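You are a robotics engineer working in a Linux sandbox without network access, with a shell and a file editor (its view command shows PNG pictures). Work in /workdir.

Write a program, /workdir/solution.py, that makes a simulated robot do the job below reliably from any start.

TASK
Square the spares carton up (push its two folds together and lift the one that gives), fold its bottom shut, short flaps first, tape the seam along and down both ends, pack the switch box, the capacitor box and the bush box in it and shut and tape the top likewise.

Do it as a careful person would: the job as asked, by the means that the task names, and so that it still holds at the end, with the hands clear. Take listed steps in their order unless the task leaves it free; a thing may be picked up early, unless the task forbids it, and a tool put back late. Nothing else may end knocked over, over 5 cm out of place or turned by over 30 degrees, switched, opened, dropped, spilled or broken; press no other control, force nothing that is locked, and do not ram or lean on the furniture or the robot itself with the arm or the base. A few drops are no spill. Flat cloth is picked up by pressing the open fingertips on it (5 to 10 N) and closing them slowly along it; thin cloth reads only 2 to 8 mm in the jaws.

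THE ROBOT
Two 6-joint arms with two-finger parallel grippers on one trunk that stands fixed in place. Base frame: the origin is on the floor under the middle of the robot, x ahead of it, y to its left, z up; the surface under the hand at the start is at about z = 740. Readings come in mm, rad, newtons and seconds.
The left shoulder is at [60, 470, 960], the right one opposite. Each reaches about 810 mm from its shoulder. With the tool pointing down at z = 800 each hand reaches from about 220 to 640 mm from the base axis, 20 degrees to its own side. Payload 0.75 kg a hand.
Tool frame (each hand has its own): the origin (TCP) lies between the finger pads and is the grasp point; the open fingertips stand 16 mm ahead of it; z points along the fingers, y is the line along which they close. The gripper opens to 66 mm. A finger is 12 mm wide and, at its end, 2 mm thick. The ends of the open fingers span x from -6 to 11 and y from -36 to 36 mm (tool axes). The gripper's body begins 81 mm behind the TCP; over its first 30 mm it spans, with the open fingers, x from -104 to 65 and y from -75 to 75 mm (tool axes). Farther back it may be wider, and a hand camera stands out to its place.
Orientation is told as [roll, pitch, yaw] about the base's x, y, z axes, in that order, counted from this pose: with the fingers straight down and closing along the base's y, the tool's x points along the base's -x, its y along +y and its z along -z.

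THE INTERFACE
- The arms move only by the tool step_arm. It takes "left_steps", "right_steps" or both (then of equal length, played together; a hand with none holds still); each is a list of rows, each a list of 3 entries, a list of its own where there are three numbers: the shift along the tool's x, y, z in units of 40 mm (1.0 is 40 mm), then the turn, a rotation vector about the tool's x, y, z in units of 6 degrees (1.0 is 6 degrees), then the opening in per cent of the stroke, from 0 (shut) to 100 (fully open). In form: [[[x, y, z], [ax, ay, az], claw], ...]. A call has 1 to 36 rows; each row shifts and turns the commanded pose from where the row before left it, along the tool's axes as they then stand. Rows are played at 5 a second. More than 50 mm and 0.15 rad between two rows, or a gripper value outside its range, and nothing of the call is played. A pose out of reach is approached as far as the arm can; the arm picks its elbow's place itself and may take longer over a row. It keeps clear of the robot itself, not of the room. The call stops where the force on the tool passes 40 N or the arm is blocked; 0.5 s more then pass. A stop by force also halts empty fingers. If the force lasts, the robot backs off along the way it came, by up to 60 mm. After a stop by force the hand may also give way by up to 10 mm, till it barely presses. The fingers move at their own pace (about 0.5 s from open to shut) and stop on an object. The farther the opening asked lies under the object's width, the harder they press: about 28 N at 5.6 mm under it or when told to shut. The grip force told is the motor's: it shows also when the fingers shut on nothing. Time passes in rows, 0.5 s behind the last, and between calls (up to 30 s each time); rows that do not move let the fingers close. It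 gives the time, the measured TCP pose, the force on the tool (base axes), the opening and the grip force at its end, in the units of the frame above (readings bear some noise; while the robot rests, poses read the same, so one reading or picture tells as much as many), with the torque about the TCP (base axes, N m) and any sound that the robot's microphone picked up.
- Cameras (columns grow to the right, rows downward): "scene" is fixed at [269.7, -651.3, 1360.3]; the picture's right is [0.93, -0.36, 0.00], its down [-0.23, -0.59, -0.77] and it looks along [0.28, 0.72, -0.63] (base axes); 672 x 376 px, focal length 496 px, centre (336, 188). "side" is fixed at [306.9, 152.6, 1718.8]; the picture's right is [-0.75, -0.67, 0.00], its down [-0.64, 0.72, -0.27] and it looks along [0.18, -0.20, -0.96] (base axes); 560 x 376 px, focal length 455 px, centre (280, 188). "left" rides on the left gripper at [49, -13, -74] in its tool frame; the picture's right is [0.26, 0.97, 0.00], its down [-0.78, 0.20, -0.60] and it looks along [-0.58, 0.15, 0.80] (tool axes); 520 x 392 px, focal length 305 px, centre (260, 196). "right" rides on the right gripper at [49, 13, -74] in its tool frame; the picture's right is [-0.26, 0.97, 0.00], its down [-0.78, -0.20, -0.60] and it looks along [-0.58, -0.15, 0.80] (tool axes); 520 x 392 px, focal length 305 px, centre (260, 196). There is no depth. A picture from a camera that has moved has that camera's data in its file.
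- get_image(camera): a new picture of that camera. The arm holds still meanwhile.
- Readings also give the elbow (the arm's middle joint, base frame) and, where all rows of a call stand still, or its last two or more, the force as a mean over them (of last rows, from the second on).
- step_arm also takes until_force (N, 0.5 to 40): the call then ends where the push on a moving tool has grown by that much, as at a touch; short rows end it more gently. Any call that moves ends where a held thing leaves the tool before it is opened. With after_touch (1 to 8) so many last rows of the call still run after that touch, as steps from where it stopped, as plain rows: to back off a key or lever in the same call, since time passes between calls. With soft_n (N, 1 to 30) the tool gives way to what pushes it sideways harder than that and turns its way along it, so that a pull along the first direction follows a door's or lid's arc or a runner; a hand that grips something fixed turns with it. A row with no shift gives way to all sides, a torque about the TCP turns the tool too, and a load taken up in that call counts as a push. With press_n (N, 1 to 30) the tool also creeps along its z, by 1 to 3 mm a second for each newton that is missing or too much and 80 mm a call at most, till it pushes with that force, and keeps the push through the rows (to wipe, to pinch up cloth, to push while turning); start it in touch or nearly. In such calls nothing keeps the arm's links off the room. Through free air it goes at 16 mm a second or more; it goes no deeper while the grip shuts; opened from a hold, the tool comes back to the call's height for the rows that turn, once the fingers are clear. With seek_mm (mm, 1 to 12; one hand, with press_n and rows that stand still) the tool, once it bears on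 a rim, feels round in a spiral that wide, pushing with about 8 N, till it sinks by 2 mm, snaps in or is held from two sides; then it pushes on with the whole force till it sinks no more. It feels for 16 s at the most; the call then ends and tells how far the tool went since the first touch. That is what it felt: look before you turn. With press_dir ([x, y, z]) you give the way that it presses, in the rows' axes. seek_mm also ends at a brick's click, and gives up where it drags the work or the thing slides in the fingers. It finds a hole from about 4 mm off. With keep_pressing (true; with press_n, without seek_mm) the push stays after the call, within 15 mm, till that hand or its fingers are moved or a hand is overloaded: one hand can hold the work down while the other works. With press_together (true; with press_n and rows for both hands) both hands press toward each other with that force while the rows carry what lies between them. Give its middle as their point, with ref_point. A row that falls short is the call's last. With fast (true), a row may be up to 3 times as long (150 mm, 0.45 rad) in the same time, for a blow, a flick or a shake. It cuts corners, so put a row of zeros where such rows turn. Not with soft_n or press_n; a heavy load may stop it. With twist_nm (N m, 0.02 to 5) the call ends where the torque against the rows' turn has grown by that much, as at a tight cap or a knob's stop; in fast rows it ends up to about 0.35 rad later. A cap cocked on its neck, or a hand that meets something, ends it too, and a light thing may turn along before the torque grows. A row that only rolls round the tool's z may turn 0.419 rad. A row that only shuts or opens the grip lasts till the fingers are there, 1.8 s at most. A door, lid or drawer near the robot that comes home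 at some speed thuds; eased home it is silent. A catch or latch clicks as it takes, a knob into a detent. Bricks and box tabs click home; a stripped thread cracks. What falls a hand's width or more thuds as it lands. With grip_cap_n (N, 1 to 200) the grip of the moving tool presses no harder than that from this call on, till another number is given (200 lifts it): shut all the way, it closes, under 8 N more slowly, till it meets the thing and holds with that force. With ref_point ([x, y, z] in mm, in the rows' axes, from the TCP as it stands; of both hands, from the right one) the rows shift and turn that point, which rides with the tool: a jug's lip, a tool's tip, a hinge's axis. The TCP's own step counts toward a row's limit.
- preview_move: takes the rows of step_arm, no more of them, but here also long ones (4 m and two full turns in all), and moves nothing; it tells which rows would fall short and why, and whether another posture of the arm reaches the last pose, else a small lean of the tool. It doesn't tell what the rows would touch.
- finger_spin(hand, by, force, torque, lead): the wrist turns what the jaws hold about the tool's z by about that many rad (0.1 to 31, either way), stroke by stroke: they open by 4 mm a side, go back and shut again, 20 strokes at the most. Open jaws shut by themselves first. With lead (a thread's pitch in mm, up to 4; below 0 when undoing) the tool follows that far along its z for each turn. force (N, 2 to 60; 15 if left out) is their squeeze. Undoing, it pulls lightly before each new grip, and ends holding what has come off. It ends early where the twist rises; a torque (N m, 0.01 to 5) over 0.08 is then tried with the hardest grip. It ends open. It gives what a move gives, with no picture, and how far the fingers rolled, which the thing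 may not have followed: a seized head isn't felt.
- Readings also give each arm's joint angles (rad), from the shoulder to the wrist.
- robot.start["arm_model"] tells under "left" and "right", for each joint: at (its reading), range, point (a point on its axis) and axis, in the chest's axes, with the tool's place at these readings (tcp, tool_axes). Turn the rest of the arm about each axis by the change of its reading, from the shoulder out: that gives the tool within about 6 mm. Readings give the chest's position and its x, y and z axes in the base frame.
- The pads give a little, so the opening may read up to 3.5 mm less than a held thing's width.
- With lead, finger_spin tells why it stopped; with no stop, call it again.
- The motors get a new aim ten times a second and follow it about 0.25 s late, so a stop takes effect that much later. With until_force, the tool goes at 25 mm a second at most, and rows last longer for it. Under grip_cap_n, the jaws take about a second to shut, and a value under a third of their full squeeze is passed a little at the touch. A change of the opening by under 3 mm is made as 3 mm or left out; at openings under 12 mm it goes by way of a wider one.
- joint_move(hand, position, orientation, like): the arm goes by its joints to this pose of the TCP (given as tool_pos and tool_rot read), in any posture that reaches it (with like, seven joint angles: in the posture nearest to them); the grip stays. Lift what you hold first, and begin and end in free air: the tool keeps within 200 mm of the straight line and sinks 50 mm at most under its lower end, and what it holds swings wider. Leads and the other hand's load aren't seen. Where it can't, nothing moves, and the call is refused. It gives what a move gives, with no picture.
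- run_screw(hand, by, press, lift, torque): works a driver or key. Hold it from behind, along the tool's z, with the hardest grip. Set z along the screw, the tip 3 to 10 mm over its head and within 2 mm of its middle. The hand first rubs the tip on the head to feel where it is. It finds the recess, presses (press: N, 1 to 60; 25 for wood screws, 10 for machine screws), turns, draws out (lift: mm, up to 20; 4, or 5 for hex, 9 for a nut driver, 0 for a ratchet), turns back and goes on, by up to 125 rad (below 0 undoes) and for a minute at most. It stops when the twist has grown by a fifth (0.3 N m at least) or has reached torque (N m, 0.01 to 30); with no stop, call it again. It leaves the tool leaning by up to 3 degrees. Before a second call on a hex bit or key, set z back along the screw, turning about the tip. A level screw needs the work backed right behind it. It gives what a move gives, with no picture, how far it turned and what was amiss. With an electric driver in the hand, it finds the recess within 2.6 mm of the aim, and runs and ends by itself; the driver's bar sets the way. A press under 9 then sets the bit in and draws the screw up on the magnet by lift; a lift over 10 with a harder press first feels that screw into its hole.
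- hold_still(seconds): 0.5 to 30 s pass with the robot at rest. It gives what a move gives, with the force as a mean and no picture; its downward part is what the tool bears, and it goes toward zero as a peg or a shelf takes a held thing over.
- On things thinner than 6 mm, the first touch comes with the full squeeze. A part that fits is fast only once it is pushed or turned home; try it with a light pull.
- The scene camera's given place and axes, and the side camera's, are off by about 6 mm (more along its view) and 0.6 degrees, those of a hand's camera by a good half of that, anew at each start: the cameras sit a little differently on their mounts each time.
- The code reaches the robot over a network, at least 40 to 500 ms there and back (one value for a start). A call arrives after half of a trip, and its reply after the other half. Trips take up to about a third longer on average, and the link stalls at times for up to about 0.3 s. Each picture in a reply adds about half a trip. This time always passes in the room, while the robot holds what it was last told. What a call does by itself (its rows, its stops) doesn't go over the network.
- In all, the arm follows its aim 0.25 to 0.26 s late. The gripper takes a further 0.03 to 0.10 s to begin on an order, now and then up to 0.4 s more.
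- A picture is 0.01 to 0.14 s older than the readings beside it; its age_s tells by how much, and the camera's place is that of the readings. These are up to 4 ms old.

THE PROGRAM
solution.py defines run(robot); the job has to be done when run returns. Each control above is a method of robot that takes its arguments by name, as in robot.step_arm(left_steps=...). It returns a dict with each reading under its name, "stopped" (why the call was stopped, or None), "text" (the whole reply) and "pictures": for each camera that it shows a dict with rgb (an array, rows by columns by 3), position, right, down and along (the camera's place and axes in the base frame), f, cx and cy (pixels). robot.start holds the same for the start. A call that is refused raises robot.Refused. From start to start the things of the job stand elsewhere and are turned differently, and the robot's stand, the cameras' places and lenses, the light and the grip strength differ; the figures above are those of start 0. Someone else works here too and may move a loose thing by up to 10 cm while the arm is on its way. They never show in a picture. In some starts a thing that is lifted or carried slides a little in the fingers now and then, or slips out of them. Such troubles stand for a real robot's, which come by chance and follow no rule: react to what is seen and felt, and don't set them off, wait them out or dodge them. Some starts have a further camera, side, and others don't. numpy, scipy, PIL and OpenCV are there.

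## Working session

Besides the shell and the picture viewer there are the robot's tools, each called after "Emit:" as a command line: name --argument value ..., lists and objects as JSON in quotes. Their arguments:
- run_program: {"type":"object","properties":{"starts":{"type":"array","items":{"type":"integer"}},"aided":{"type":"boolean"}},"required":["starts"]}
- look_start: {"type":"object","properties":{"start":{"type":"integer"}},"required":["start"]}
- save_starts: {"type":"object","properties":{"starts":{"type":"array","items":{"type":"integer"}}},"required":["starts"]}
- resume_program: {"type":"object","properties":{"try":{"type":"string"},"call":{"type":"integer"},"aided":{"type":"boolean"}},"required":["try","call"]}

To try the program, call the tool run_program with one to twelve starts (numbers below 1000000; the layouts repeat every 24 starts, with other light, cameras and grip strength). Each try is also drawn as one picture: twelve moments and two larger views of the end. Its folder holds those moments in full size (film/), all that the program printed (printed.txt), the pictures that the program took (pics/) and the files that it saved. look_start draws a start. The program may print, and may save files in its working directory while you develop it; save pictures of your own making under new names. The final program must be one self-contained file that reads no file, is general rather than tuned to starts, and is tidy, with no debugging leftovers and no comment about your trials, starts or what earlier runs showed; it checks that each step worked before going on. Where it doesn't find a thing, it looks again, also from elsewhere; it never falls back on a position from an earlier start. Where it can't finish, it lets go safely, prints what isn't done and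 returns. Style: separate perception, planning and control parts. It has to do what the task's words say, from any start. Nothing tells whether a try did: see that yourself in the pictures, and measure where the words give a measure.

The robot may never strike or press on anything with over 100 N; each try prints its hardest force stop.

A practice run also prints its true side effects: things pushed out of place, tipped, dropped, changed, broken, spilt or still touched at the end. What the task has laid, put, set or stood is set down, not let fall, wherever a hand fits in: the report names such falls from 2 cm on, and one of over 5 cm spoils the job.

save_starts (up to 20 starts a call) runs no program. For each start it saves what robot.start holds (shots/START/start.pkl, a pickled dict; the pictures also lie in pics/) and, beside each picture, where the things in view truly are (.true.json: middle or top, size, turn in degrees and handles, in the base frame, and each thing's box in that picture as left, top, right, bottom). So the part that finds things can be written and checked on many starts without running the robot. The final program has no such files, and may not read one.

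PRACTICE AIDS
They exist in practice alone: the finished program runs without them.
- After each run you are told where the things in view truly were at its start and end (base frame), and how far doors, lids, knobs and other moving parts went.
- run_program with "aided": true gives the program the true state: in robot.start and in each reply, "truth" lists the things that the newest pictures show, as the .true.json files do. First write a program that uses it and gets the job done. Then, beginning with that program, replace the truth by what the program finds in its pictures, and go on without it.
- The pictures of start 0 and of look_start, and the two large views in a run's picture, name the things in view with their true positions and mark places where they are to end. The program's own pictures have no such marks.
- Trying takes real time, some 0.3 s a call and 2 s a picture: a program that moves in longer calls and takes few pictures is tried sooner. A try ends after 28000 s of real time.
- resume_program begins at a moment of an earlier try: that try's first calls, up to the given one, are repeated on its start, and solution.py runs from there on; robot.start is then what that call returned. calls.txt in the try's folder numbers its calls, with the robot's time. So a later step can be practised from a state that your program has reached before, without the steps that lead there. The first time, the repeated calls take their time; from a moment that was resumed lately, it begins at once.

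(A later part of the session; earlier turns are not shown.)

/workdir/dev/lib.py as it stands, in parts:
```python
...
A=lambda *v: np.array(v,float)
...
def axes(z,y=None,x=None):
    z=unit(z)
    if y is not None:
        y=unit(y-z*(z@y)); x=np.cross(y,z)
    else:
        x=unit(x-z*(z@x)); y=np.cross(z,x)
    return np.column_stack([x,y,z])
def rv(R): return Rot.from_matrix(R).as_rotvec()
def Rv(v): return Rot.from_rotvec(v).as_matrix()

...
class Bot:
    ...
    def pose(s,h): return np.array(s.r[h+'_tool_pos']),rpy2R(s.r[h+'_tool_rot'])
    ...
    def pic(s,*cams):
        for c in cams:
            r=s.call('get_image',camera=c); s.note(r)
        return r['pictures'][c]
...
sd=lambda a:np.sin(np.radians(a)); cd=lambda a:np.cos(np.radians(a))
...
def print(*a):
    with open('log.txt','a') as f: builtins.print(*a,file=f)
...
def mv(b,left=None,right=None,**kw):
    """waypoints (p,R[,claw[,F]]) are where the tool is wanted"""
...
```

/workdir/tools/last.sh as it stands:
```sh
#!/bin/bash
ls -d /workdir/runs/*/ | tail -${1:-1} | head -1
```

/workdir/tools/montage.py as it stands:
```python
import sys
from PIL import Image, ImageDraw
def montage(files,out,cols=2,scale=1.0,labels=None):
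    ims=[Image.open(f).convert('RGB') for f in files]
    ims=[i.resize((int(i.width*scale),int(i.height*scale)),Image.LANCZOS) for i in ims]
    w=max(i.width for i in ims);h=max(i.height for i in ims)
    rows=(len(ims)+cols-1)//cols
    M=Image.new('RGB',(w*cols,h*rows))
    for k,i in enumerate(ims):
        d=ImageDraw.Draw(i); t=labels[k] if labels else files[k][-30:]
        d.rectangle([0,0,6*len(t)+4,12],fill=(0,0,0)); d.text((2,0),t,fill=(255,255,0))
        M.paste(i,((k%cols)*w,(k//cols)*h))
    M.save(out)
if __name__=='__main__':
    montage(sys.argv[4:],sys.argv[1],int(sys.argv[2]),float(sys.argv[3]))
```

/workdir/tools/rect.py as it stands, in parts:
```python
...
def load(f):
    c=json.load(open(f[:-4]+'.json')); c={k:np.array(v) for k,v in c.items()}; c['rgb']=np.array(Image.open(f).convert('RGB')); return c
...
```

View /workdir/view/a.png

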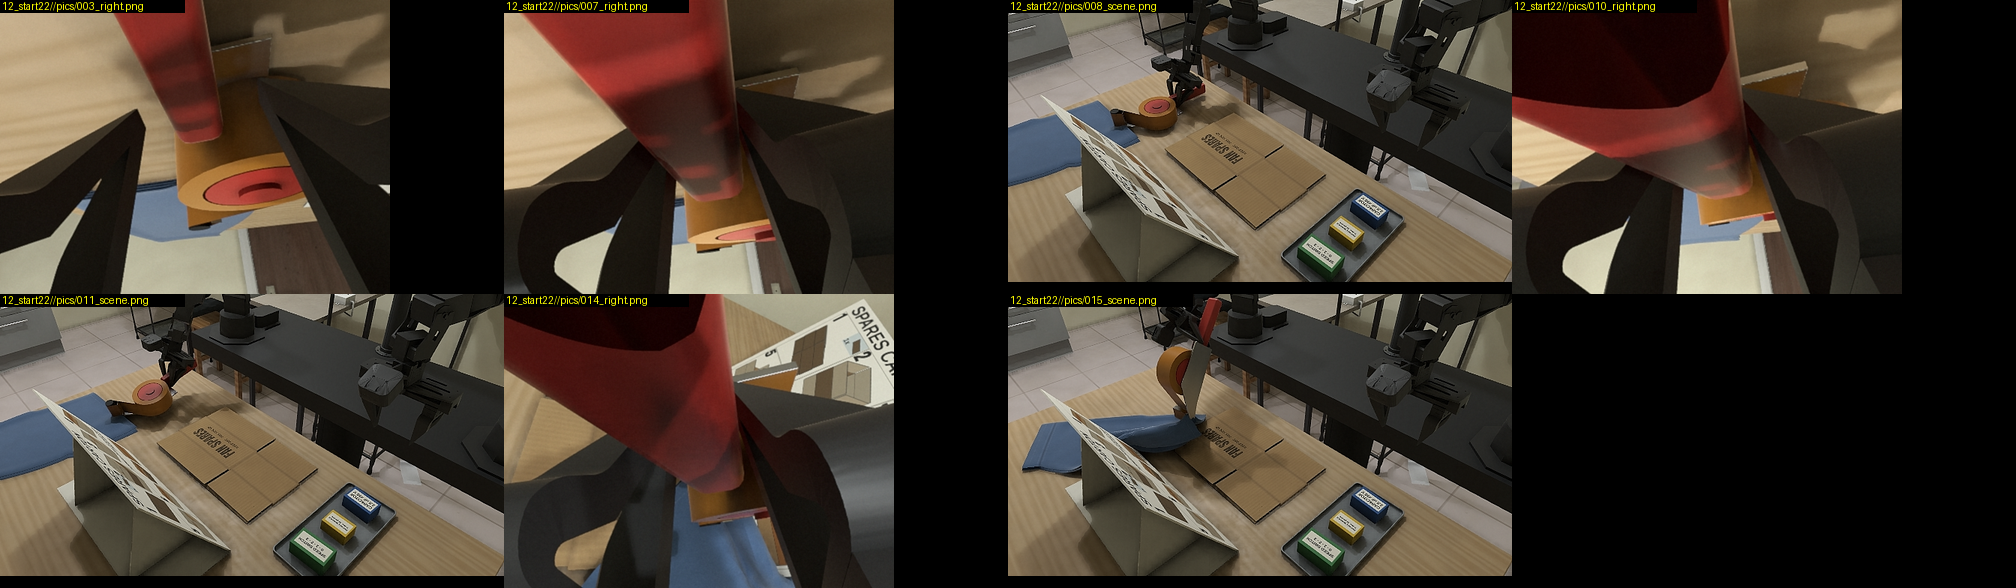

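```bash
cd /workdir; echo ------; cat dev/lib.py; echo ------; cat solution.py; ls runs tools dev
```

```text
------
import numpy as np, json, time, os, pickle
from scipy.spatial.transform import Rotation as Rot
np.set_printoptions(precision=1,suppress=True,linewidth=200)
R0=np.diag([-1.,1.,-1.])
A=lambda *v: np.array(v,float)
def unit(v): v=np.asarray(v,float); return v/np.linalg.norm(v)
def rpy2R(r): return Rot.from_euler('xyz',r).as_matrix()@R0
def rot(axis,deg): return Rot.from_rotvec(unit(axis)*np.radians(deg)).as_matrix()
X,Y,Z=np.eye(3)
def axes(z,y=None,x=None):
    z=unit(z)
    if y is not None:
        y=unit(y-z*(z@y)); x=np.cross(y,z)
    else:
        x=unit(x-z*(z@x)); y=np.cross(z,x)
    return np.column_stack([x,y,z])
def rv(R): return Rot.from_matrix(R).as_rotvec()
def Rv(v): return Rot.from_rotvec(v).as_matrix()

# closed-form arm kinematics
L1=np.hypot(298.8,65.3); L2=300.0; L3=199.8
LIM=np.array([[-3.054,3.054],[-1.815,1.2217],[0.035,3.107],[-3.054,3.054],[-1.8326,2.199],[-3.054,3.054]])
class Kin:
    def __init__(s,model,chest=(0,0,960)):
        k=[0,1,3,4,5,6]
        s.at=np.array(model['at'])[k]; s.pt=np.array(model['point'])[k]+np.array(chest); s.ax=np.array([unit(a) for a in np.array(model['axis'])[k]])
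        s.tcp=np.array(model['tcp'])+np.array(chest); s.R=Rot.from_matrix(np.array(model['tool_axes']).T).as_matrix()
    def fk(s,q,full=False):
        R=np.eye(3);t=np.zeros(3);P=[];Ax=[]
        for i in range(6):
            P.append(R@s.pt[i]+t);Ax.append(R@s.ax[i])
            Ri=Rv(s.ax[i]*(q[i]-s.at[i])); t=t+R@(s.pt[i]-Ri@s.pt[i]); R=R@Ri
        p=R@s.tcp+t
        if full: return p,R@s.R,np.array(P),np.array(Ax)
        return p,R@s.R
    def jac(s,q):
        p,R,P,Ax=s.fk(q,True)
        return p,R,np.vstack([np.cross(Ax,p-P).T,Ax.T*200])
    def ik(s,p,R,q0,it=60):
        q=np.array(q0,float)
        for i in range(it):
            p1,R1,J=s.jac(q); e=np.r_[p-p1,200*rv(R@R1.T)]
            if np.linalg.norm(e)<0.05: break
            d=np.linalg.solve(J.T@J+25*np.eye(6),J.T@e); d*=min(1,0.3/np.abs(d).max())
            q=np.clip(q+d,LIM[:,0],LIM[:,1])
        return q,np.linalg.norm(e)

class Bot:
    def __init__(s,robot,state=None):
        s.robot=robot; s.r=robot.start; s.n=0
        s.cmd={h:s.pose(h) for h in ('left','right')}
        s.want=dict(s.cmd)
        s.cmd={h:(s.pose(h)[0]-deflection(h,s.q(h))[:3],R0.copy()) for h in s.cmd}
        s.claw={h:min(100,s.r[h+'_opening']/0.66) for h in ('left','right')}
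        s.truth={}
        if state:
            d=pickle.load(open(state,'rb')); s.cmd,s.claw,s.n=d['cmd'],d['claw'],d['n']; s.truth=d.get('truth',{})
        s.note(s.r)
    def note(s,r):
        for t in r.get('truth',[]) or []: s.truth[t['name'].replace('spares carton ','')]=t
        os.makedirs('st',exist_ok=True)
        pickle.dump(dict(cmd=s.cmd,claw=s.claw,n=s.n,truth=s.truth,r={k:v for k,v in r.items() if k!='pictures'}),open(f'st/{s.n}.pkl','wb'))
    def pose(s,h): return np.array(s.r[h+'_tool_pos']),rpy2R(s.r[h+'_tool_rot'])
    def q(s,h): return np.array(s.r[h+'_joint angles'])[[0,1,3,4,5,6]]
    def call(s,name,**kw):
        r=getattr(s.robot,name)(**kw); s.n+=1
        if 'left_tool_pos' in r: s.r=r
        s.last=r
        return r
    def pic(s,*cams):
        for c in cams:
            r=s.call('get_image',camera=c); s.note(r)
        return r['pictures'][c]
    def go(s,left=None,right=None,mm=25,deg=6,quiet=False,hold=0,**kw):
        """left/right: list of (p,R[,claw]) waypoints, equal length."""
        W={h:(w if isinstance(w,list) else [w]) for h,w in (('left',left),('right',right)) if w is not None}
        n=max(len(w) for w in W.values())
        for h in W: W[h]=W[h]+[W[h][-1]]*(n-len(W[h]))
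        cur={h:(*s.cmd[h],s.claw[h]) for h in W}; seq={h:[] for h in W}
        for i in range(n):
            nx={}
            for h in W:
                w=W[h][i]
                nx[h]=(cur[h][0] if w[0] is None else np.array(w[0],float),cur[h][1] if w[1] is None else w[1],w[2] if len(w)>2 else cur[h][2])
            k=int(max(1,*[np.ceil(max(np.linalg.norm(nx[h][0]-cur[h][0])/mm,np.degrees(np.linalg.norm(rv(cur[h][1].T@nx[h][1])))/deg)-1e-6) for h in W]))
            for h in W:
                a,b=cur[h],nx[h]; v=rv(a[1].T@b[1])
                for j in range(1,k+1): seq[h].append((a[0]+(b[0]-a[0])*j/k,a[1]@Rv(v*j/k),b[2]))
            cur=nx
        for h in W: seq[h]+=[seq[h][-1]]*hold
        N=len(seq[h])
        for i0 in range(0,N,36):
            args={}
            for h in W:
                p,R=s.cmd[h]; rows=[]
                for p1,R1,c in seq[h][i0:i0+36]:
                    rows.append([(R.T@(p1-p)/40).tolist(),(np.degrees(rv(R.T@R1))/6).tolist(),float(c)]); p,R=p1,R1
                args[h+'_steps']=rows; s.cmd[h]=(p,R); s.claw[h]=c
            r=s.call('step_arm',**args,**kw)
            if r['stopped']:
                print('   STOPPED',r['stopped'])
                for h in W: s.cmd[h]=s.pose(h)
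            s.note(r)
            if r['stopped']: break
        if not quiet: s.show(W)
        return r
    def show(s,hs):
        t=f"#{s.n} t={s.r['t']}"
        for h in hs:
            p,R=s.pose(h)
            t+=f" | {h[0]} {p} err {p-s.cmd[h][0]} {np.degrees(rv(R@s.cmd[h][1].T))} F {np.array(s.r[h+'_contact_force'])} op {s.r[h+'_opening']}"
        print(t)
    def carton(s):
        T=s.truth; c=T.get('spares carton',{})
        f=lambda e:' '.join(f"{T[k]['now']:.0f}" if (k:=f'{w} {e} flap') in T else '-' for w in ('front','back','left','right'))
        print('     carton',c.get('centre'),c.get('yaw'),c.get('tilt'),'walls',[T[k]['now'] if k in T else None for k in ('left wall','right wall','back wall')],'bot(f,b,l,r)',f('bottom'),'top',f('top'))
sd=lambda a:np.sin(np.radians(a)); cd=lambda a:np.cos(np.radians(a))
import builtins
def print(*a):
    with open('log.txt','a') as f: builtins.print(*a,file=f)
def at(p,R,off=(0,0,16),claw=None):
    q=np.array(p,float)-R@np.array(off,float)
    return (q,R) if claw is None else (q,R,claw)
KP=np.array([85,254,259,51,330,50.]); MASS=np.array([0.387,0.01,0.27,0.75])
MODEL=pickle.load(open('/workdir/shots/22/start.pkl','rb'))['arm_model']
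KIN={h:Kin(MODEL[h]) for h in MODEL}
def deflection(h,q,F=(0,0,0)):
    """measured minus commanded pose while the hand pushes with F"""
    p,R,P,Ax=KIN[h].fk(q,True); J=np.vstack([np.cross(Ax,p-P).T,Ax.T])
    def g(c,upto): return np.cross(Ax,c-P)@(-Z)/100*(np.arange(6)<upto)
    tau=MASS[0]*g(p-100*R[:,2],6)+MASS[2]*g(P[4],3)+MASS[3]*g(P[2],2)-J[:3].T@np.array(F,float)/1000
    return J@(tau/KP)
def mv(b,left=None,right=None,**kw):
    """waypoints (p,R[,claw[,F]]) are where the tool is wanted"""
    W={}
    for h,ws in (('left',left),('right',right)):
        if ws is None: continue
        q=b.q(h); W[h]=[]; c=b.claw[h]
        for w in (ws if isinstance(ws,list) else [ws]):
            q,e=KIN[h].ik(w[0],w[1],q)
            if e>3: print('   UNREACH',h,w[0],round(e),q)
            d=deflection(h,q,w[3] if len(w)>3 else (0,0,0))
            c=c if len(w)<3 or w[2] is None else w[2]
            W[h].append((w[0]-d[:3],Rv(-d[3:])@w[1],c)); b.want[h]=(w[0],w[1])
    return b.go(**W,**kw)
Bot.mv=mv
def at(p,R,off=(0,0,16),claw=None,F=(0,0,0)): return (np.array(p,float)-R@np.array(off,float),R,claw,F)
def brief(s,hs):
    t=f"#{s.n}"
    for h in hs:
        p,R=s.pose(h)
        t+=f" |{h[0]} {p.round().astype(int)} e{(p-s.want[h][0]).round().astype(int)} F{np.array(s.r[h+'_contact_force']).round().astype(int)}"
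    T=s.truth; c=T.get('spares carton',{})
    f=lambda e:' '.join(f"{T[k]['now']:.0f}" if (k:=f'{w} {e} flap') in T else '-' for w in ('front','back','left','right'))
    w=[180-T[k]['now'] if k=='back wall' else T[k]['now'] for k in ('left wall','right wall','back wall') if k in T and any(x['name'].endswith(k) for x in s.last['truth'])]
    print(t,f"|| {[int(v) for v in c.get('centre',[])]} y{c.get('yaw',0):.0f} t{c.get('tilt')} w{w[0] if w else -1:.1f} B[{f('bottom')}] T[{f('top')}]")
Bot.show=brief
------
import sys; sys.path.insert(0,'/workdir/dev')
from lib import *
def run(robot):
    b=Bot(robot)
    def gun():
        t=[x for x in b.last['truth'] if x['name']=='red tape gun']
        print('     gun',{k:t[0][k] for k in ('centre','yaw','tilt','foot_top_z','handles','size')} if t else None)
    beta=65
    Tg=axes(A(cd(beta),0,-sd(beta)),y=Y); tg=A(-195,33.5,-6)   # tool in gun frame
    def tool(o,G,claw=None,F=(0,0,0)): return (o+G@tg,G@Tg,claw,F)
    o=A(613,-425.5,769); G=np.eye(3)
    b.mv(right=tool(o+100*Z,G,75),mm=40,deg=8)
    b.mv(right=tool(o+30*Z,G),hold=1); b.pic('right')
    b.mv(right=tool(o,G),hold=1,mm=10)
    b.mv(right=tool(o,G,0),hold=3); print(b.r['right_opening'],b.r['right_grasp_force']); b.pic('right','scene'); gun()
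    b.mv(right=tool(o+60*Z,G),hold=3,mm=10); gun(); print(b.r['right_opening'],b.r['right_wrist_torque']); b.pic('right','scene')
    use=lambda phi:np.column_stack([A(sd(phi),0,-cd(phi)),A(cd(phi),0,sd(phi)),-Y])
    b.mv(right=[tool(o+A(0,30,160),G),tool(A(540,-200,850),use(40))],hold=3,mm=20,deg=5); gun()
    print(b.r['right_opening'],b.r['right_wrist_torque']); b.pic('right','scene')
dev:
__pycache__
lib.py

runs:
003_start22
004_start22
005_start22
006_start22
007_start22
008_start22
009_start22
010_start22
011_start22
012_start22

tools:
fitk.py
last.sh
montage.py
rect.py
show.sh
```

View /workdir/start0/pics/000_scene.png

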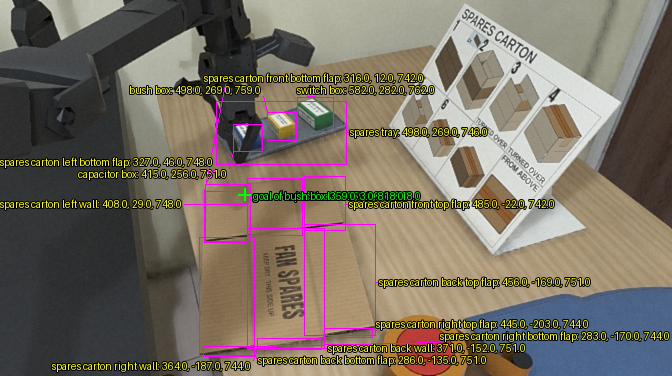

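```bash
cd /workdir; python3 -c "
import json
d=json.load(open('shots/22/pics/000_side.true.json'))
for t in (d if isinstance(d,list) else d.get('things',d)): print(t)
"; cat runs/012_start22/printed.txt | tail -30; cat tools/show.sh; cat tools/rect.py; ls runs/011_start22 runs/011_start22/pics; cat runs/011_start22/log.txt | tail -30
```

```text
{'name': 'spares carton', 'centre': [452.0, 30.0, 742.0], 'size': [220.0, 96.0, 4.0], 'yaw': -90.0, 'tilt': 0, 'foot_top_z': [740.0, 743.0]}
{'name': 'switch box', 'centre': [537.0, 285.0, 762.0], 'size': [80.0, 46.0, 36.0], 'yaw': -87.0, 'tilt': 0, 'foot_top_z': [744.0, 780.0], 'box': [146, 254, 178, 278]}
{'name': 'spares carton inside', 'top': [410.0, 30.0, 818.0], 'size': [208.0, 138.0], 'yaw': -90.0}
{'name': 'capacitor box', 'centre': [367.0, 285.0, 761.0], 'size': [70.0, 42.0, 34.0], 'yaw': -93.0, 'tilt': 0, 'foot_top_z': [744.0, 778.0], 'box': [214, 298, 245, 339]}
{'name': 'bush box', 'centre': [452.0, 285.0, 759.0], 'size': [60.0, 40.0, 30.0], 'yaw': -90.0, 'tilt': 0, 'foot_top_z': [744.0, 774.0], 'box': [194, 298, 205, 315]}
{'name': 'spares tray', 'centre': [452.0, 285.0, 746.0], 'size': [130.0, 270.0, 12.0], 'yaw': -90.0, 'tilt': 0, 'foot_top_z': [740.0, 752.0], 'box': [138, 242, 262, 359]}
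{'name': 'spares carton back bottom flap', 'centre': [366.0, -120.0, 751.0], 'handles': [[336.0, -156.0, 751.0]], 'moves': 'turns', 'axis': [0.0, -1.0, 0.0], 'pivot': [404.0, -120.0, 751.0], 'now': 0.0, 'shut_open': [90.0, 0.0], 'box': [285, 134, 351, 213]}
{'name': 'spares carton front bottom flap', 'centre': [366.0, 30.0, 742.0], 'handles': [[336.0, 66.0, 742.0]], 'moves': 'turns', 'axis': [0.0, 1.0, 0.0], 'pivot': [404.0, 30.0, 742.0], 'now': 0.0, 'shut_open': [90.0, 0.0], 'box': [253, 192, 326, 269]}
{'name': 'spares carton left bottom flap', 'centre': [370.0, 65.0, 748.0], 'handles': [[340.0, 41.0, 749.0]], 'moves': 'turns', 'axis': [0.0, -1.0, 0.03], 'pivot': [408.0, 65.0, 748.0], 'now': 0.0, 'shut_open': [90.0, 0.0], 'box': [249, 198, 310, 268]}
{'name': 'spares carton back wall', 'centre': [452.0, -120.0, 751.0], 'moves': 'turns', 'axis': [-1.0, 0.0, 0.0], 'pivot': [453.0, -230.0, 749.0], 'now': 178.0, 'shut_open': [90.0, 0.0], 'box': [249, 110, 324, 198]}
{'name': 'spares carton left wall', 'centre': [452.0, 65.0, 748.0], 'moves': 'turns', 'axis': [-1.0, 0.0, 0.0], 'pivot': [452.0, -10.0, 749.0], 'now': 2.0, 'shut_open': [90.0, 0.0], 'box': [216, 179, 283, 252]}
{'name': 'spares carton back top flap', 'centre': [539.0, -120.0, 751.0], 'handles': [[569.0, -120.0, 751.0]], 'moves': 'turns', 'axis': [0.0, 1.0, 0.0], 'pivot': [501.0, -120.0, 751.0], 'now': 0.0, 'shut_open': [90.0, 0.0], 'box': [224, 100, 295, 177]}
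{'name': 'spares carton front top flap', 'centre': [539.0, 30.0, 742.0], 'handles': [[569.0, 30.0, 742.0]], 'moves': 'turns', 'axis': [0.0, -1.0, 0.0], 'pivot': [501.0, 30.0, 742.0], 'now': 0.0, 'shut_open': [90.0, 0.0], 'box': [189, 163, 250, 229]}
{'name': 'spares carton left top flap', 'centre': [535.0, 65.0, 748.0], 'handles': [[565.0, 65.0, 748.0]], 'moves': 'turns', 'axis': [0.0, 1.0, -0.03], 'pivot': [497.0, 65.0, 748.0], 'now': 0.0, 'shut_open': [90.0, 0.0], 'box': [190, 165, 250, 231]}
{'name': 'leaflet', 'centre': [742.0, -45.0, 873.0], 'size': [420.0, 193.0, 265.0], 'yaw': -90.0, 'tilt': 0, 'foot_top_z': [740.0, 1005.0], 'box': [53, 0, 253, 209]}
{'name': 'red tape gun', 'centre': [472.0, -375.0, 769.0], 'size': [307.0, 125.0, 58.0], 'yaw': 0.0, 'tilt': 1, 'foot_top_z': [739.0, 800.0], 'handles': [[379.0, -392.0, 770.0]], 'box': [292, 23, 340, 85]}
#!/bin/bash
# usage: show.sh pattern cols scale  -> montage of the last run's pictures (without the start's)
R=$(/workdir/tools/last.sh); rm -f /workdir/view/a.png
python3 /workdir/tools/montage.py /workdir/view/a.png ${2:-3} ${3:-0.9} $(ls $R/pics/*.png | grep -v /000_ | grep -E "$1")
import json,numpy as np,cv2
from PIL import Image
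def load(f):
    c=json.load(open(f[:-4]+'.json')); c={k:np.array(v) for k,v in c.items()}; c['rgb']=np.array(Image.open(f).convert('RGB')); return c
def proj(c,P):
    d=np.asarray(P,float)-c['position']; z=d@c['along']
    return np.stack([c['cx']+c['f']*(d@c['right'])/z,c['cy']+c['f']*(d@c['down'])/z],-1)
def rect(c,z,x0,x1,y0,y1,s):
    xs=np.arange(x0,x1,1/s); ys=np.arange(y1,y0,-1/s); Xg,Yg=np.meshgrid(xs,ys)
    uv=proj(c,np.stack([Xg,Yg,np.full_like(Xg,z)],-1)).astype('float32')
    im=cv2.remap(c['rgb'],uv[...,0]-.5,uv[...,1]-.5,cv2.INTER_CUBIC)
    for x in range(int(np.ceil(x0/20))*20,int(x1),20):
        cv2.line(im,(int((x-x0)*s),0),(int((x-x0)*s),im.shape[0]),(0,255,255),1); cv2.putText(im,str(x),(int((x-x0)*s)+2,12),0,0.4,(0,255,0))
    for y in range(int(np.ceil(y0/20))*20,int(y1),20):
        cv2.line(im,(0,int((y1-y)*s)),(im.shape[1],int((y1-y)*s)),(0,255,255),1); cv2.putText(im,str(y),(2,int((y1-y)*s)-2),0,0.4,(0,255,0))
    return im
runs/011_start22:
calls.txt
film
film.png
log.txt
pics
printed.txt
solution.py
st

runs/011_start22/pics:
073_scene.json
073_scene.png
091_scene.json
091_scene.png
#53 |l [451 109 766] e[-1  1 -7] F[ 3 -2 -2] |r [ 451 -282  856] e[ -1  -2 -10] F[ 0  0 -2] || [462, -60, 742] y-90 t0 w95.1 B[1 0 0 -0] T[1 0 -0 0]
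#54 || [462, -60, 742] y-90 t0 w92.8 B[1 0 0 -0] T[1 0 -0 0]
#55 || [462, -60, 742] y-90 t0 w92.8 B[1 0 0 -0] T[1 0 -0 0]
#56 |l [460  82 764] e[ 8  5 12] F[-8 12 16] || [462, -60, 742] y-90 t0 w92.8 B[1 0 0 -0] T[1 0 -0 0]
#57 |l [460  79 763] e[ 8 10 10] F[-7 13 16] |r [ 454 -175  904] e[2 1 3] F[-3 -4  0] || [462, -60, 742] y-90 t0 w92.8 B[1 0 0 -0] T[1 0 -0 0]
#58 || [462, -60, 742] y-90 t0 w92.8 B[1 0 0 -0] T[1 0 -0 0]
#59 |l [460  77 763] e[ 8  8 10] F[-5 10 13] |r [ 453 -276  851] e[ 1  6 -6] F[ 3  2 -1] || [462, -60, 742] y-90 t0 w92.8 B[1 0 0 -0] T[1 0 -0 0]
#60 |l [451  99 766] e[-1 -1 -6] F[ 4 -2 -2] |r [ 455 -297  880] e[ 3  3 -6] F[ 3  2 -1] || [462, -60, 742] y-90 t0 w92.8 B[1 0 0 -0] T[1 0 -0 0]
#61 || [462, -60, 742] y-90 t0 w92.8 B[1 0 0 -0] T[1 0 -0 0]
#62 |l [467  79 766] e[15  7 17] F[-4  9 20] |r [458 -74 865] e[ 6 -3  6] F[-4 -7  3] || [461, -63, 743] y-91 t1 w135.0 B[1 0 0 -0] T[1 0 -0 0]
#63 |l [463  73 763] e[11  4 10] F[0 2 9] |r [ 453 -277  851] e[ 1  5 -6] F[ 4  2 -1] || [462, -62, 742] y-91 t0 w92.8 B[1 0 0 -0] T[1 0 -0 0]
#64 |l [451  98 766] e[-1 -2 -6] F[ 3 -2 -4] |r [ 455 -296  879] e[ 3  4 -7] F[ 3  3 -1] || [462, -62, 742] y-91 t0 w92.8 B[1 0 0 -0] T[1 0 -0 0]
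#65 || [462, -62, 742] y-91 t0 w92.8 B[1 0 0 -0] T[1 0 -0 0]
```

View /workdir/shots/22/pics/000_side.png

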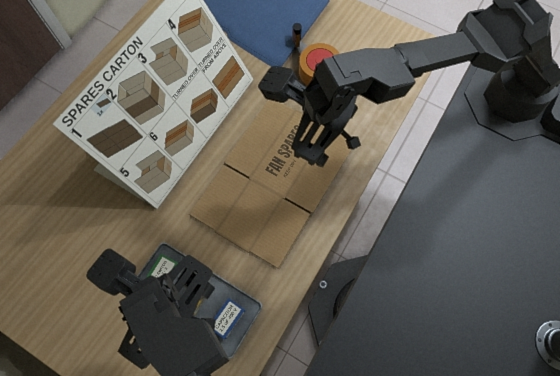

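```bash
cd /workdir; ls runs/012_start22/pics; cat runs/012_start22/log.txt; tools/show.sh "right.png|scene.png" 3 0.9; tail -20 runs/012_start22/printed.txt
```

```text
000_left.json
000_left.png
000_right.json
000_right.png
000_scene.json
000_scene.png
000_side.json
000_side.png
003_right.json
003_right.png
007_right.json
007_right.png
008_scene.json
008_scene.png
010_right.json
010_right.png
011_scene.json
011_scene.png
014_right.json
014_right.png
015_scene.json
015_scene.png
#1 |r [ 423 -388  865] e[5 4 2] F[0 0 2] || [452, 30, 742] y-90 t0 w2.0 B[0 0 0 -] T[0 0 0 -]
#2 |r [ 424 -388  795] e[6 4 2] F[0 1 1] || [452, 30, 742] y-90 t0 w2.0 B[0 0 0 -] T[0 0 0 -]
#4 |r [ 424 -388  765] e[6 4 2] F[0 1 0] || [452, 30, 742] y-90 t0 w2.0 B[0 0 0 -] T[0 0 0 -]
#5 |r [ 424 -389  765] e[6 3 2] F[0 0 4] || [452, 30, 742] y-90 t0 w2.0 B[0 0 0 -] T[0 0 0 -]
21.8 33.0
     gun {'centre': [473.0, -373.0, 770.0], 'yaw': 0.0, 'tilt': 1, 'foot_top_z': [739.0, 800.0], 'handles': [[379.0, -390.0, 770.0]], 'size': [307.0, 125.0, 58.0]}
#8 |r [ 414 -393  811] e[ -4  -1 -12] F[ 2 -1 -6] || [452, 30, 742] y-90 t0 w2.0 B[0 0 0 -] T[0 0 0 -]
     gun {'centre': [460.0, -375.0, 804.0], 'yaw': 1.0, 'tilt': 13, 'foot_top_z': [740.0, 869.0], 'handles': [[369.0, -394.0, 826.0]], 'size': [307.0, 125.0, 58.0]}
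21.8 [-0.06, 0.19, -0.02]
#11 |r [ 445 -198 1015] e[ 4 -4 -6] F[ 0 -2 -4] || [452, 30, 742] y-90 t0 w2.0 B[0 0 0 -] T[0 0 0 -]
     gun {'centre': [484.0, -189.0, 987.0], 'yaw': 13.0, 'tilt': 95, 'foot_top_z': [827.0, 1148.0], 'handles': [[412.0, -203.0, 1049.0]], 'size': [307.0, 125.0, 58.0]}
21.8 [-0.21, 0.33, -0.05]
```

View /workdir/view/a.png

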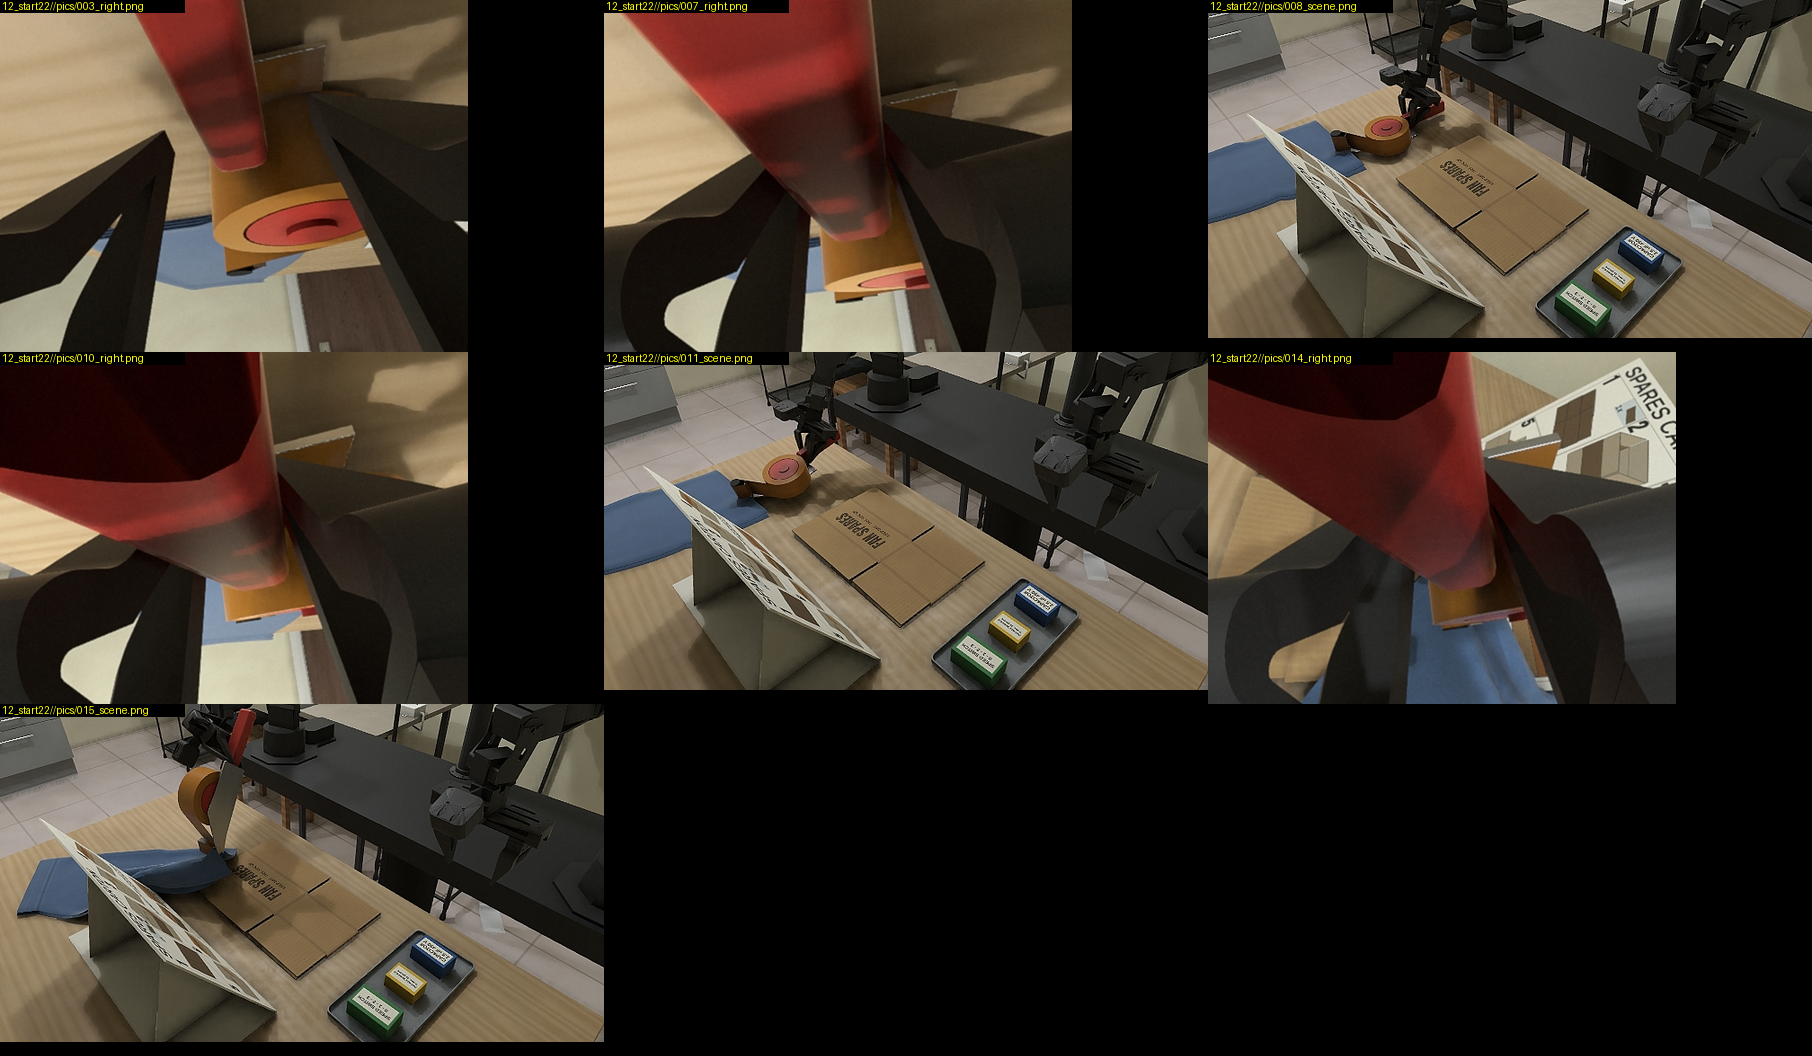

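```bash
cd /workdir; cat >> dev/lib.py <<'EOF'
from scipy.optimize import least_squares
def gun_pose(t,G0):
    """roller centre and axes of the gun from a truth entry; G0 is a rough guess"""
    c=np.array(t['centre']); d=np.array(t['handles'][0])-c
    def f(v):
        G=Rv(v)@G0
        return np.r_[G@A(-93,-17,0.3)-d,1.5*(np.degrees(np.arccos(np.clip(G[2,2],-1,1)))-t['tilt'])*(t['tilt']>5),3*v]
    G=Rv(least_squares(f,np.zeros(3)+1e-3).x)@G0
    return c+G@A(141,-50.5,0),G
def gun(b,G0,say=True):
    t=[x for x in b.last.get('truth',[]) if x['name']=='red tape gun']
    if not t: print('     gun unseen'); return None
    o,G=gun_pose(t[0],G0); p,R=b.pose('right')
    if say: print('     gun o',o,'dG',np.degrees(rv(G0.T@G)),'tcp in gun',G.T@(p-o),'toolz',100*G.T@R[:,2],'tooly',100*G.T@R[:,1],'op',b.r['right_opening'],'T',np.array(b.r['right_wrist_torque'])*100,'snd',b.r.get('sound'))
    return o,G
EOF
cat > solution.py <<'EOF'
import sys; sys.path.insert(0,'/workdir/dev')
from lib import *
def run(robot):
    b=Bot(robot)
    beta=56
    Tg=axes(A(cd(beta),0,-sd(beta)),y=Y); tg=A(-203,33.5,-10)   # tool in gun frame
    def tool(o,G,claw=None,F=(0,0,0)): return (o+G@tg,G@Tg,claw,F)
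    o=A(613,-428,769); G=np.eye(3)
    RL=axes(A(0.15,-0.75,-0.65),x=A(0,0,-1))
    b.mv(right=tool(o+100*Z,G,75),left=(A(430,0,900),RL,100),mm=40,deg=8)
    b.mv(right=tool(o+30*Z,G),hold=1)
    b.mv(right=tool(o,G),hold=1,mm=10)
    b.mv(right=tool(o,G,0),hold=3); b.pic('scene'); gun(b,G); print(b.r['text'])
    b.mv(right=tool(o+A(-45,0,3),G),mm=10); gun(b,G)
    b.mv(right=tool(o+A(-45,0,70),G),hold=3,mm=10); gun(b,G); b.pic('right','scene','left')
    use=lambda phi:np.column_stack([A(sd(phi),0,-cd(phi)),A(cd(phi),0,sd(phi)),-Y])
    G=use(15)
    b.mv(right=[tool(o+A(-45,30,160),np.eye(3)),tool(A(520,-280,810),G)],hold=3,mm=20,deg=5); gun(b,G)
    b.pic('right','scene','left')
    b.mv(right=tool(A(520,-280,752),G,F=(0,0,-8)),hold=3,mm=10); gun(b,G);b.pic('scene','left')
    for x in (490,460,430,400):
        b.mv(right=tool(A(x,-280,752),G,F=(0,0,-8)),hold=1,mm=6); gun(b,G)
    b.pic('scene','left')
    print(b.r['text'])
EOF
```

```text
(no output)
```

Emit:
run_program --starts '[22]' --aided true

```text
start 22: the program ran to its end; ended at 34 s after 23 calls; force stops 0; side effects: work shorts was pushed out of place; tape gun is still touched; picture: runs/013_start22/film.png
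truly, at the start (base frame, mm): spares carton middle [452.0, 30.0, 742.0], turned -90.0 degrees; switch box middle [537.0, 285.0, 762.0], turned -87.0 degrees; spares carton inside top [410.0, 30.0, 818.0], turned -90.0 degrees; capacitor box middle [367.0, 285.0, 761.0], turned -93.0 degrees; bush box middle [452.0, 285.0, 759.0], turned -90.0 degrees; spares tray middle [452.0, 285.0, 746.0], turned -90.0 degrees; spares carton back bottom flap middle [366.0, -120.0, 751.0], turned to 0.0 degrees (shut 90.0, open 0.0); spares carton front bottom flap middle [366.0, 30.0, 742.0], turned to 0.0 degrees (shut 90.0, open 0.0); spares carton left bottom flap middle [370.0, 65.0, 748.0], turned to 0.0 degrees (shut 90.0, open 0.0); spares carton back wall middle [452.0, -120.0, 751.0], turned to 178.0 degrees (shut 90.0, open 0.0); spares carton left wall middle [452.0, 65.0, 748.0], turned to 2.0 degrees (shut 90.0, open 0.0); spares carton back top flap middle [539.0, -120.0, 751.0], turned to 0.0 degrees (shut 90.0, open 0.0); spares carton front top flap middle [539.0, 30.0, 742.0], turned to 0.0 degrees (shut 90.0, open 0.0); spares carton left top flap middle [535.0, 65.0, 748.0], turned to 0.0 degrees (shut 90.0, open 0.0); leaflet middle [742.0, -45.0, 873.0], turned -90.0 degrees; red tape gun middle [472.0, -375.0, 769.0], turned 0.0 degrees
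truly, at the end (base frame, mm): spares carton middle [452.0, 30.0, 742.0], turned -90.0 degrees; switch box middle [537.0, 285.0, 762.0], turned -87.0 degrees; spares carton inside top [410.0, 30.0, 818.0], turned -90.0 degrees; capacitor box middle [367.0, 285.0, 761.0], turned -93.0 degrees; bush box middle [452.0, 285.0, 759.0], turned -90.0 degrees; red tape gun middle [408.0, -278.0, 902.0], turned -12.0 degrees; spares carton left wall middle [452.0, 65.0, 748.0], turned to 2.0 degrees (shut 90.0, open 0.0); spares carton front bottom flap middle [366.0, 30.0, 742.0], turned to 0.0 degrees (shut 90.0, open 0.0); spares carton left bottom flap middle [369.0, 65.0, 748.0], turned to 0.0 degrees (shut 90.0, open 0.0); spares carton back wall middle [453.0, -120.0, 751.0], turned to 178.0 degrees (shut 90.0, open 0.0); spares carton front top flap middle [538.0, 31.0, 742.0], turned to 0.0 degrees (shut 90.0, open 0.0); spares carton left top flap middle [534.0, 66.0, 748.0], turned to 0.0 degrees (shut 90.0, open 0.0); spares carton back bottom flap middle [366.0, -120.0, 751.0], turned to 0.0 degrees (shut 90.0, open 0.0); spares carton back top flap middle [539.0, -119.0, 751.0], turned to 0.0 degrees (shut 90.0, open 0.0); leaflet middle [742.0, -45.0, 873.0], turned -90.0 degrees; spares tray middle [452.0, 285.0, 746.0], turned -90.0 degrees
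truly, parts that move: spares carton back bottom flap turns from 90 (shut) to 0 (open) degrees: 0 at the start, 0 to 0 on the way, 0 at the end; spares carton front bottom flap turns from 90 (shut) to 0 (open) degrees: 0 at the start, 0 to 0 on the way, 0 at the end; spares carton left bottom flap turns from 90 (shut) to 0 (open) degrees: 0 at the start, 0 to 0 on the way, 0 at the end; spares carton back wall turns from 90 (shut) to 0 (open) degrees: 178 at the start, 178 to 178 on the way, 178 at the end; spares carton left wall turns from 90 (shut) to 0 (open) degrees: 2 at the start, 2 to 2 on the way, 2 at the end; spares carton back top flap turns from 90 (shut) to 0 (open) degrees: 0 at the start, 0 to 0 on the way, 0 at the end; spares carton front top flap turns from 90 (shut) to 0 (open) degrees: 0 at the start, 0 to 0 on the way, 0 at the end; spares carton left top flap turns from 90 (shut) to 0 (open) degrees: 0 at the start, 0 to 0 on the way, 0 at the end
```

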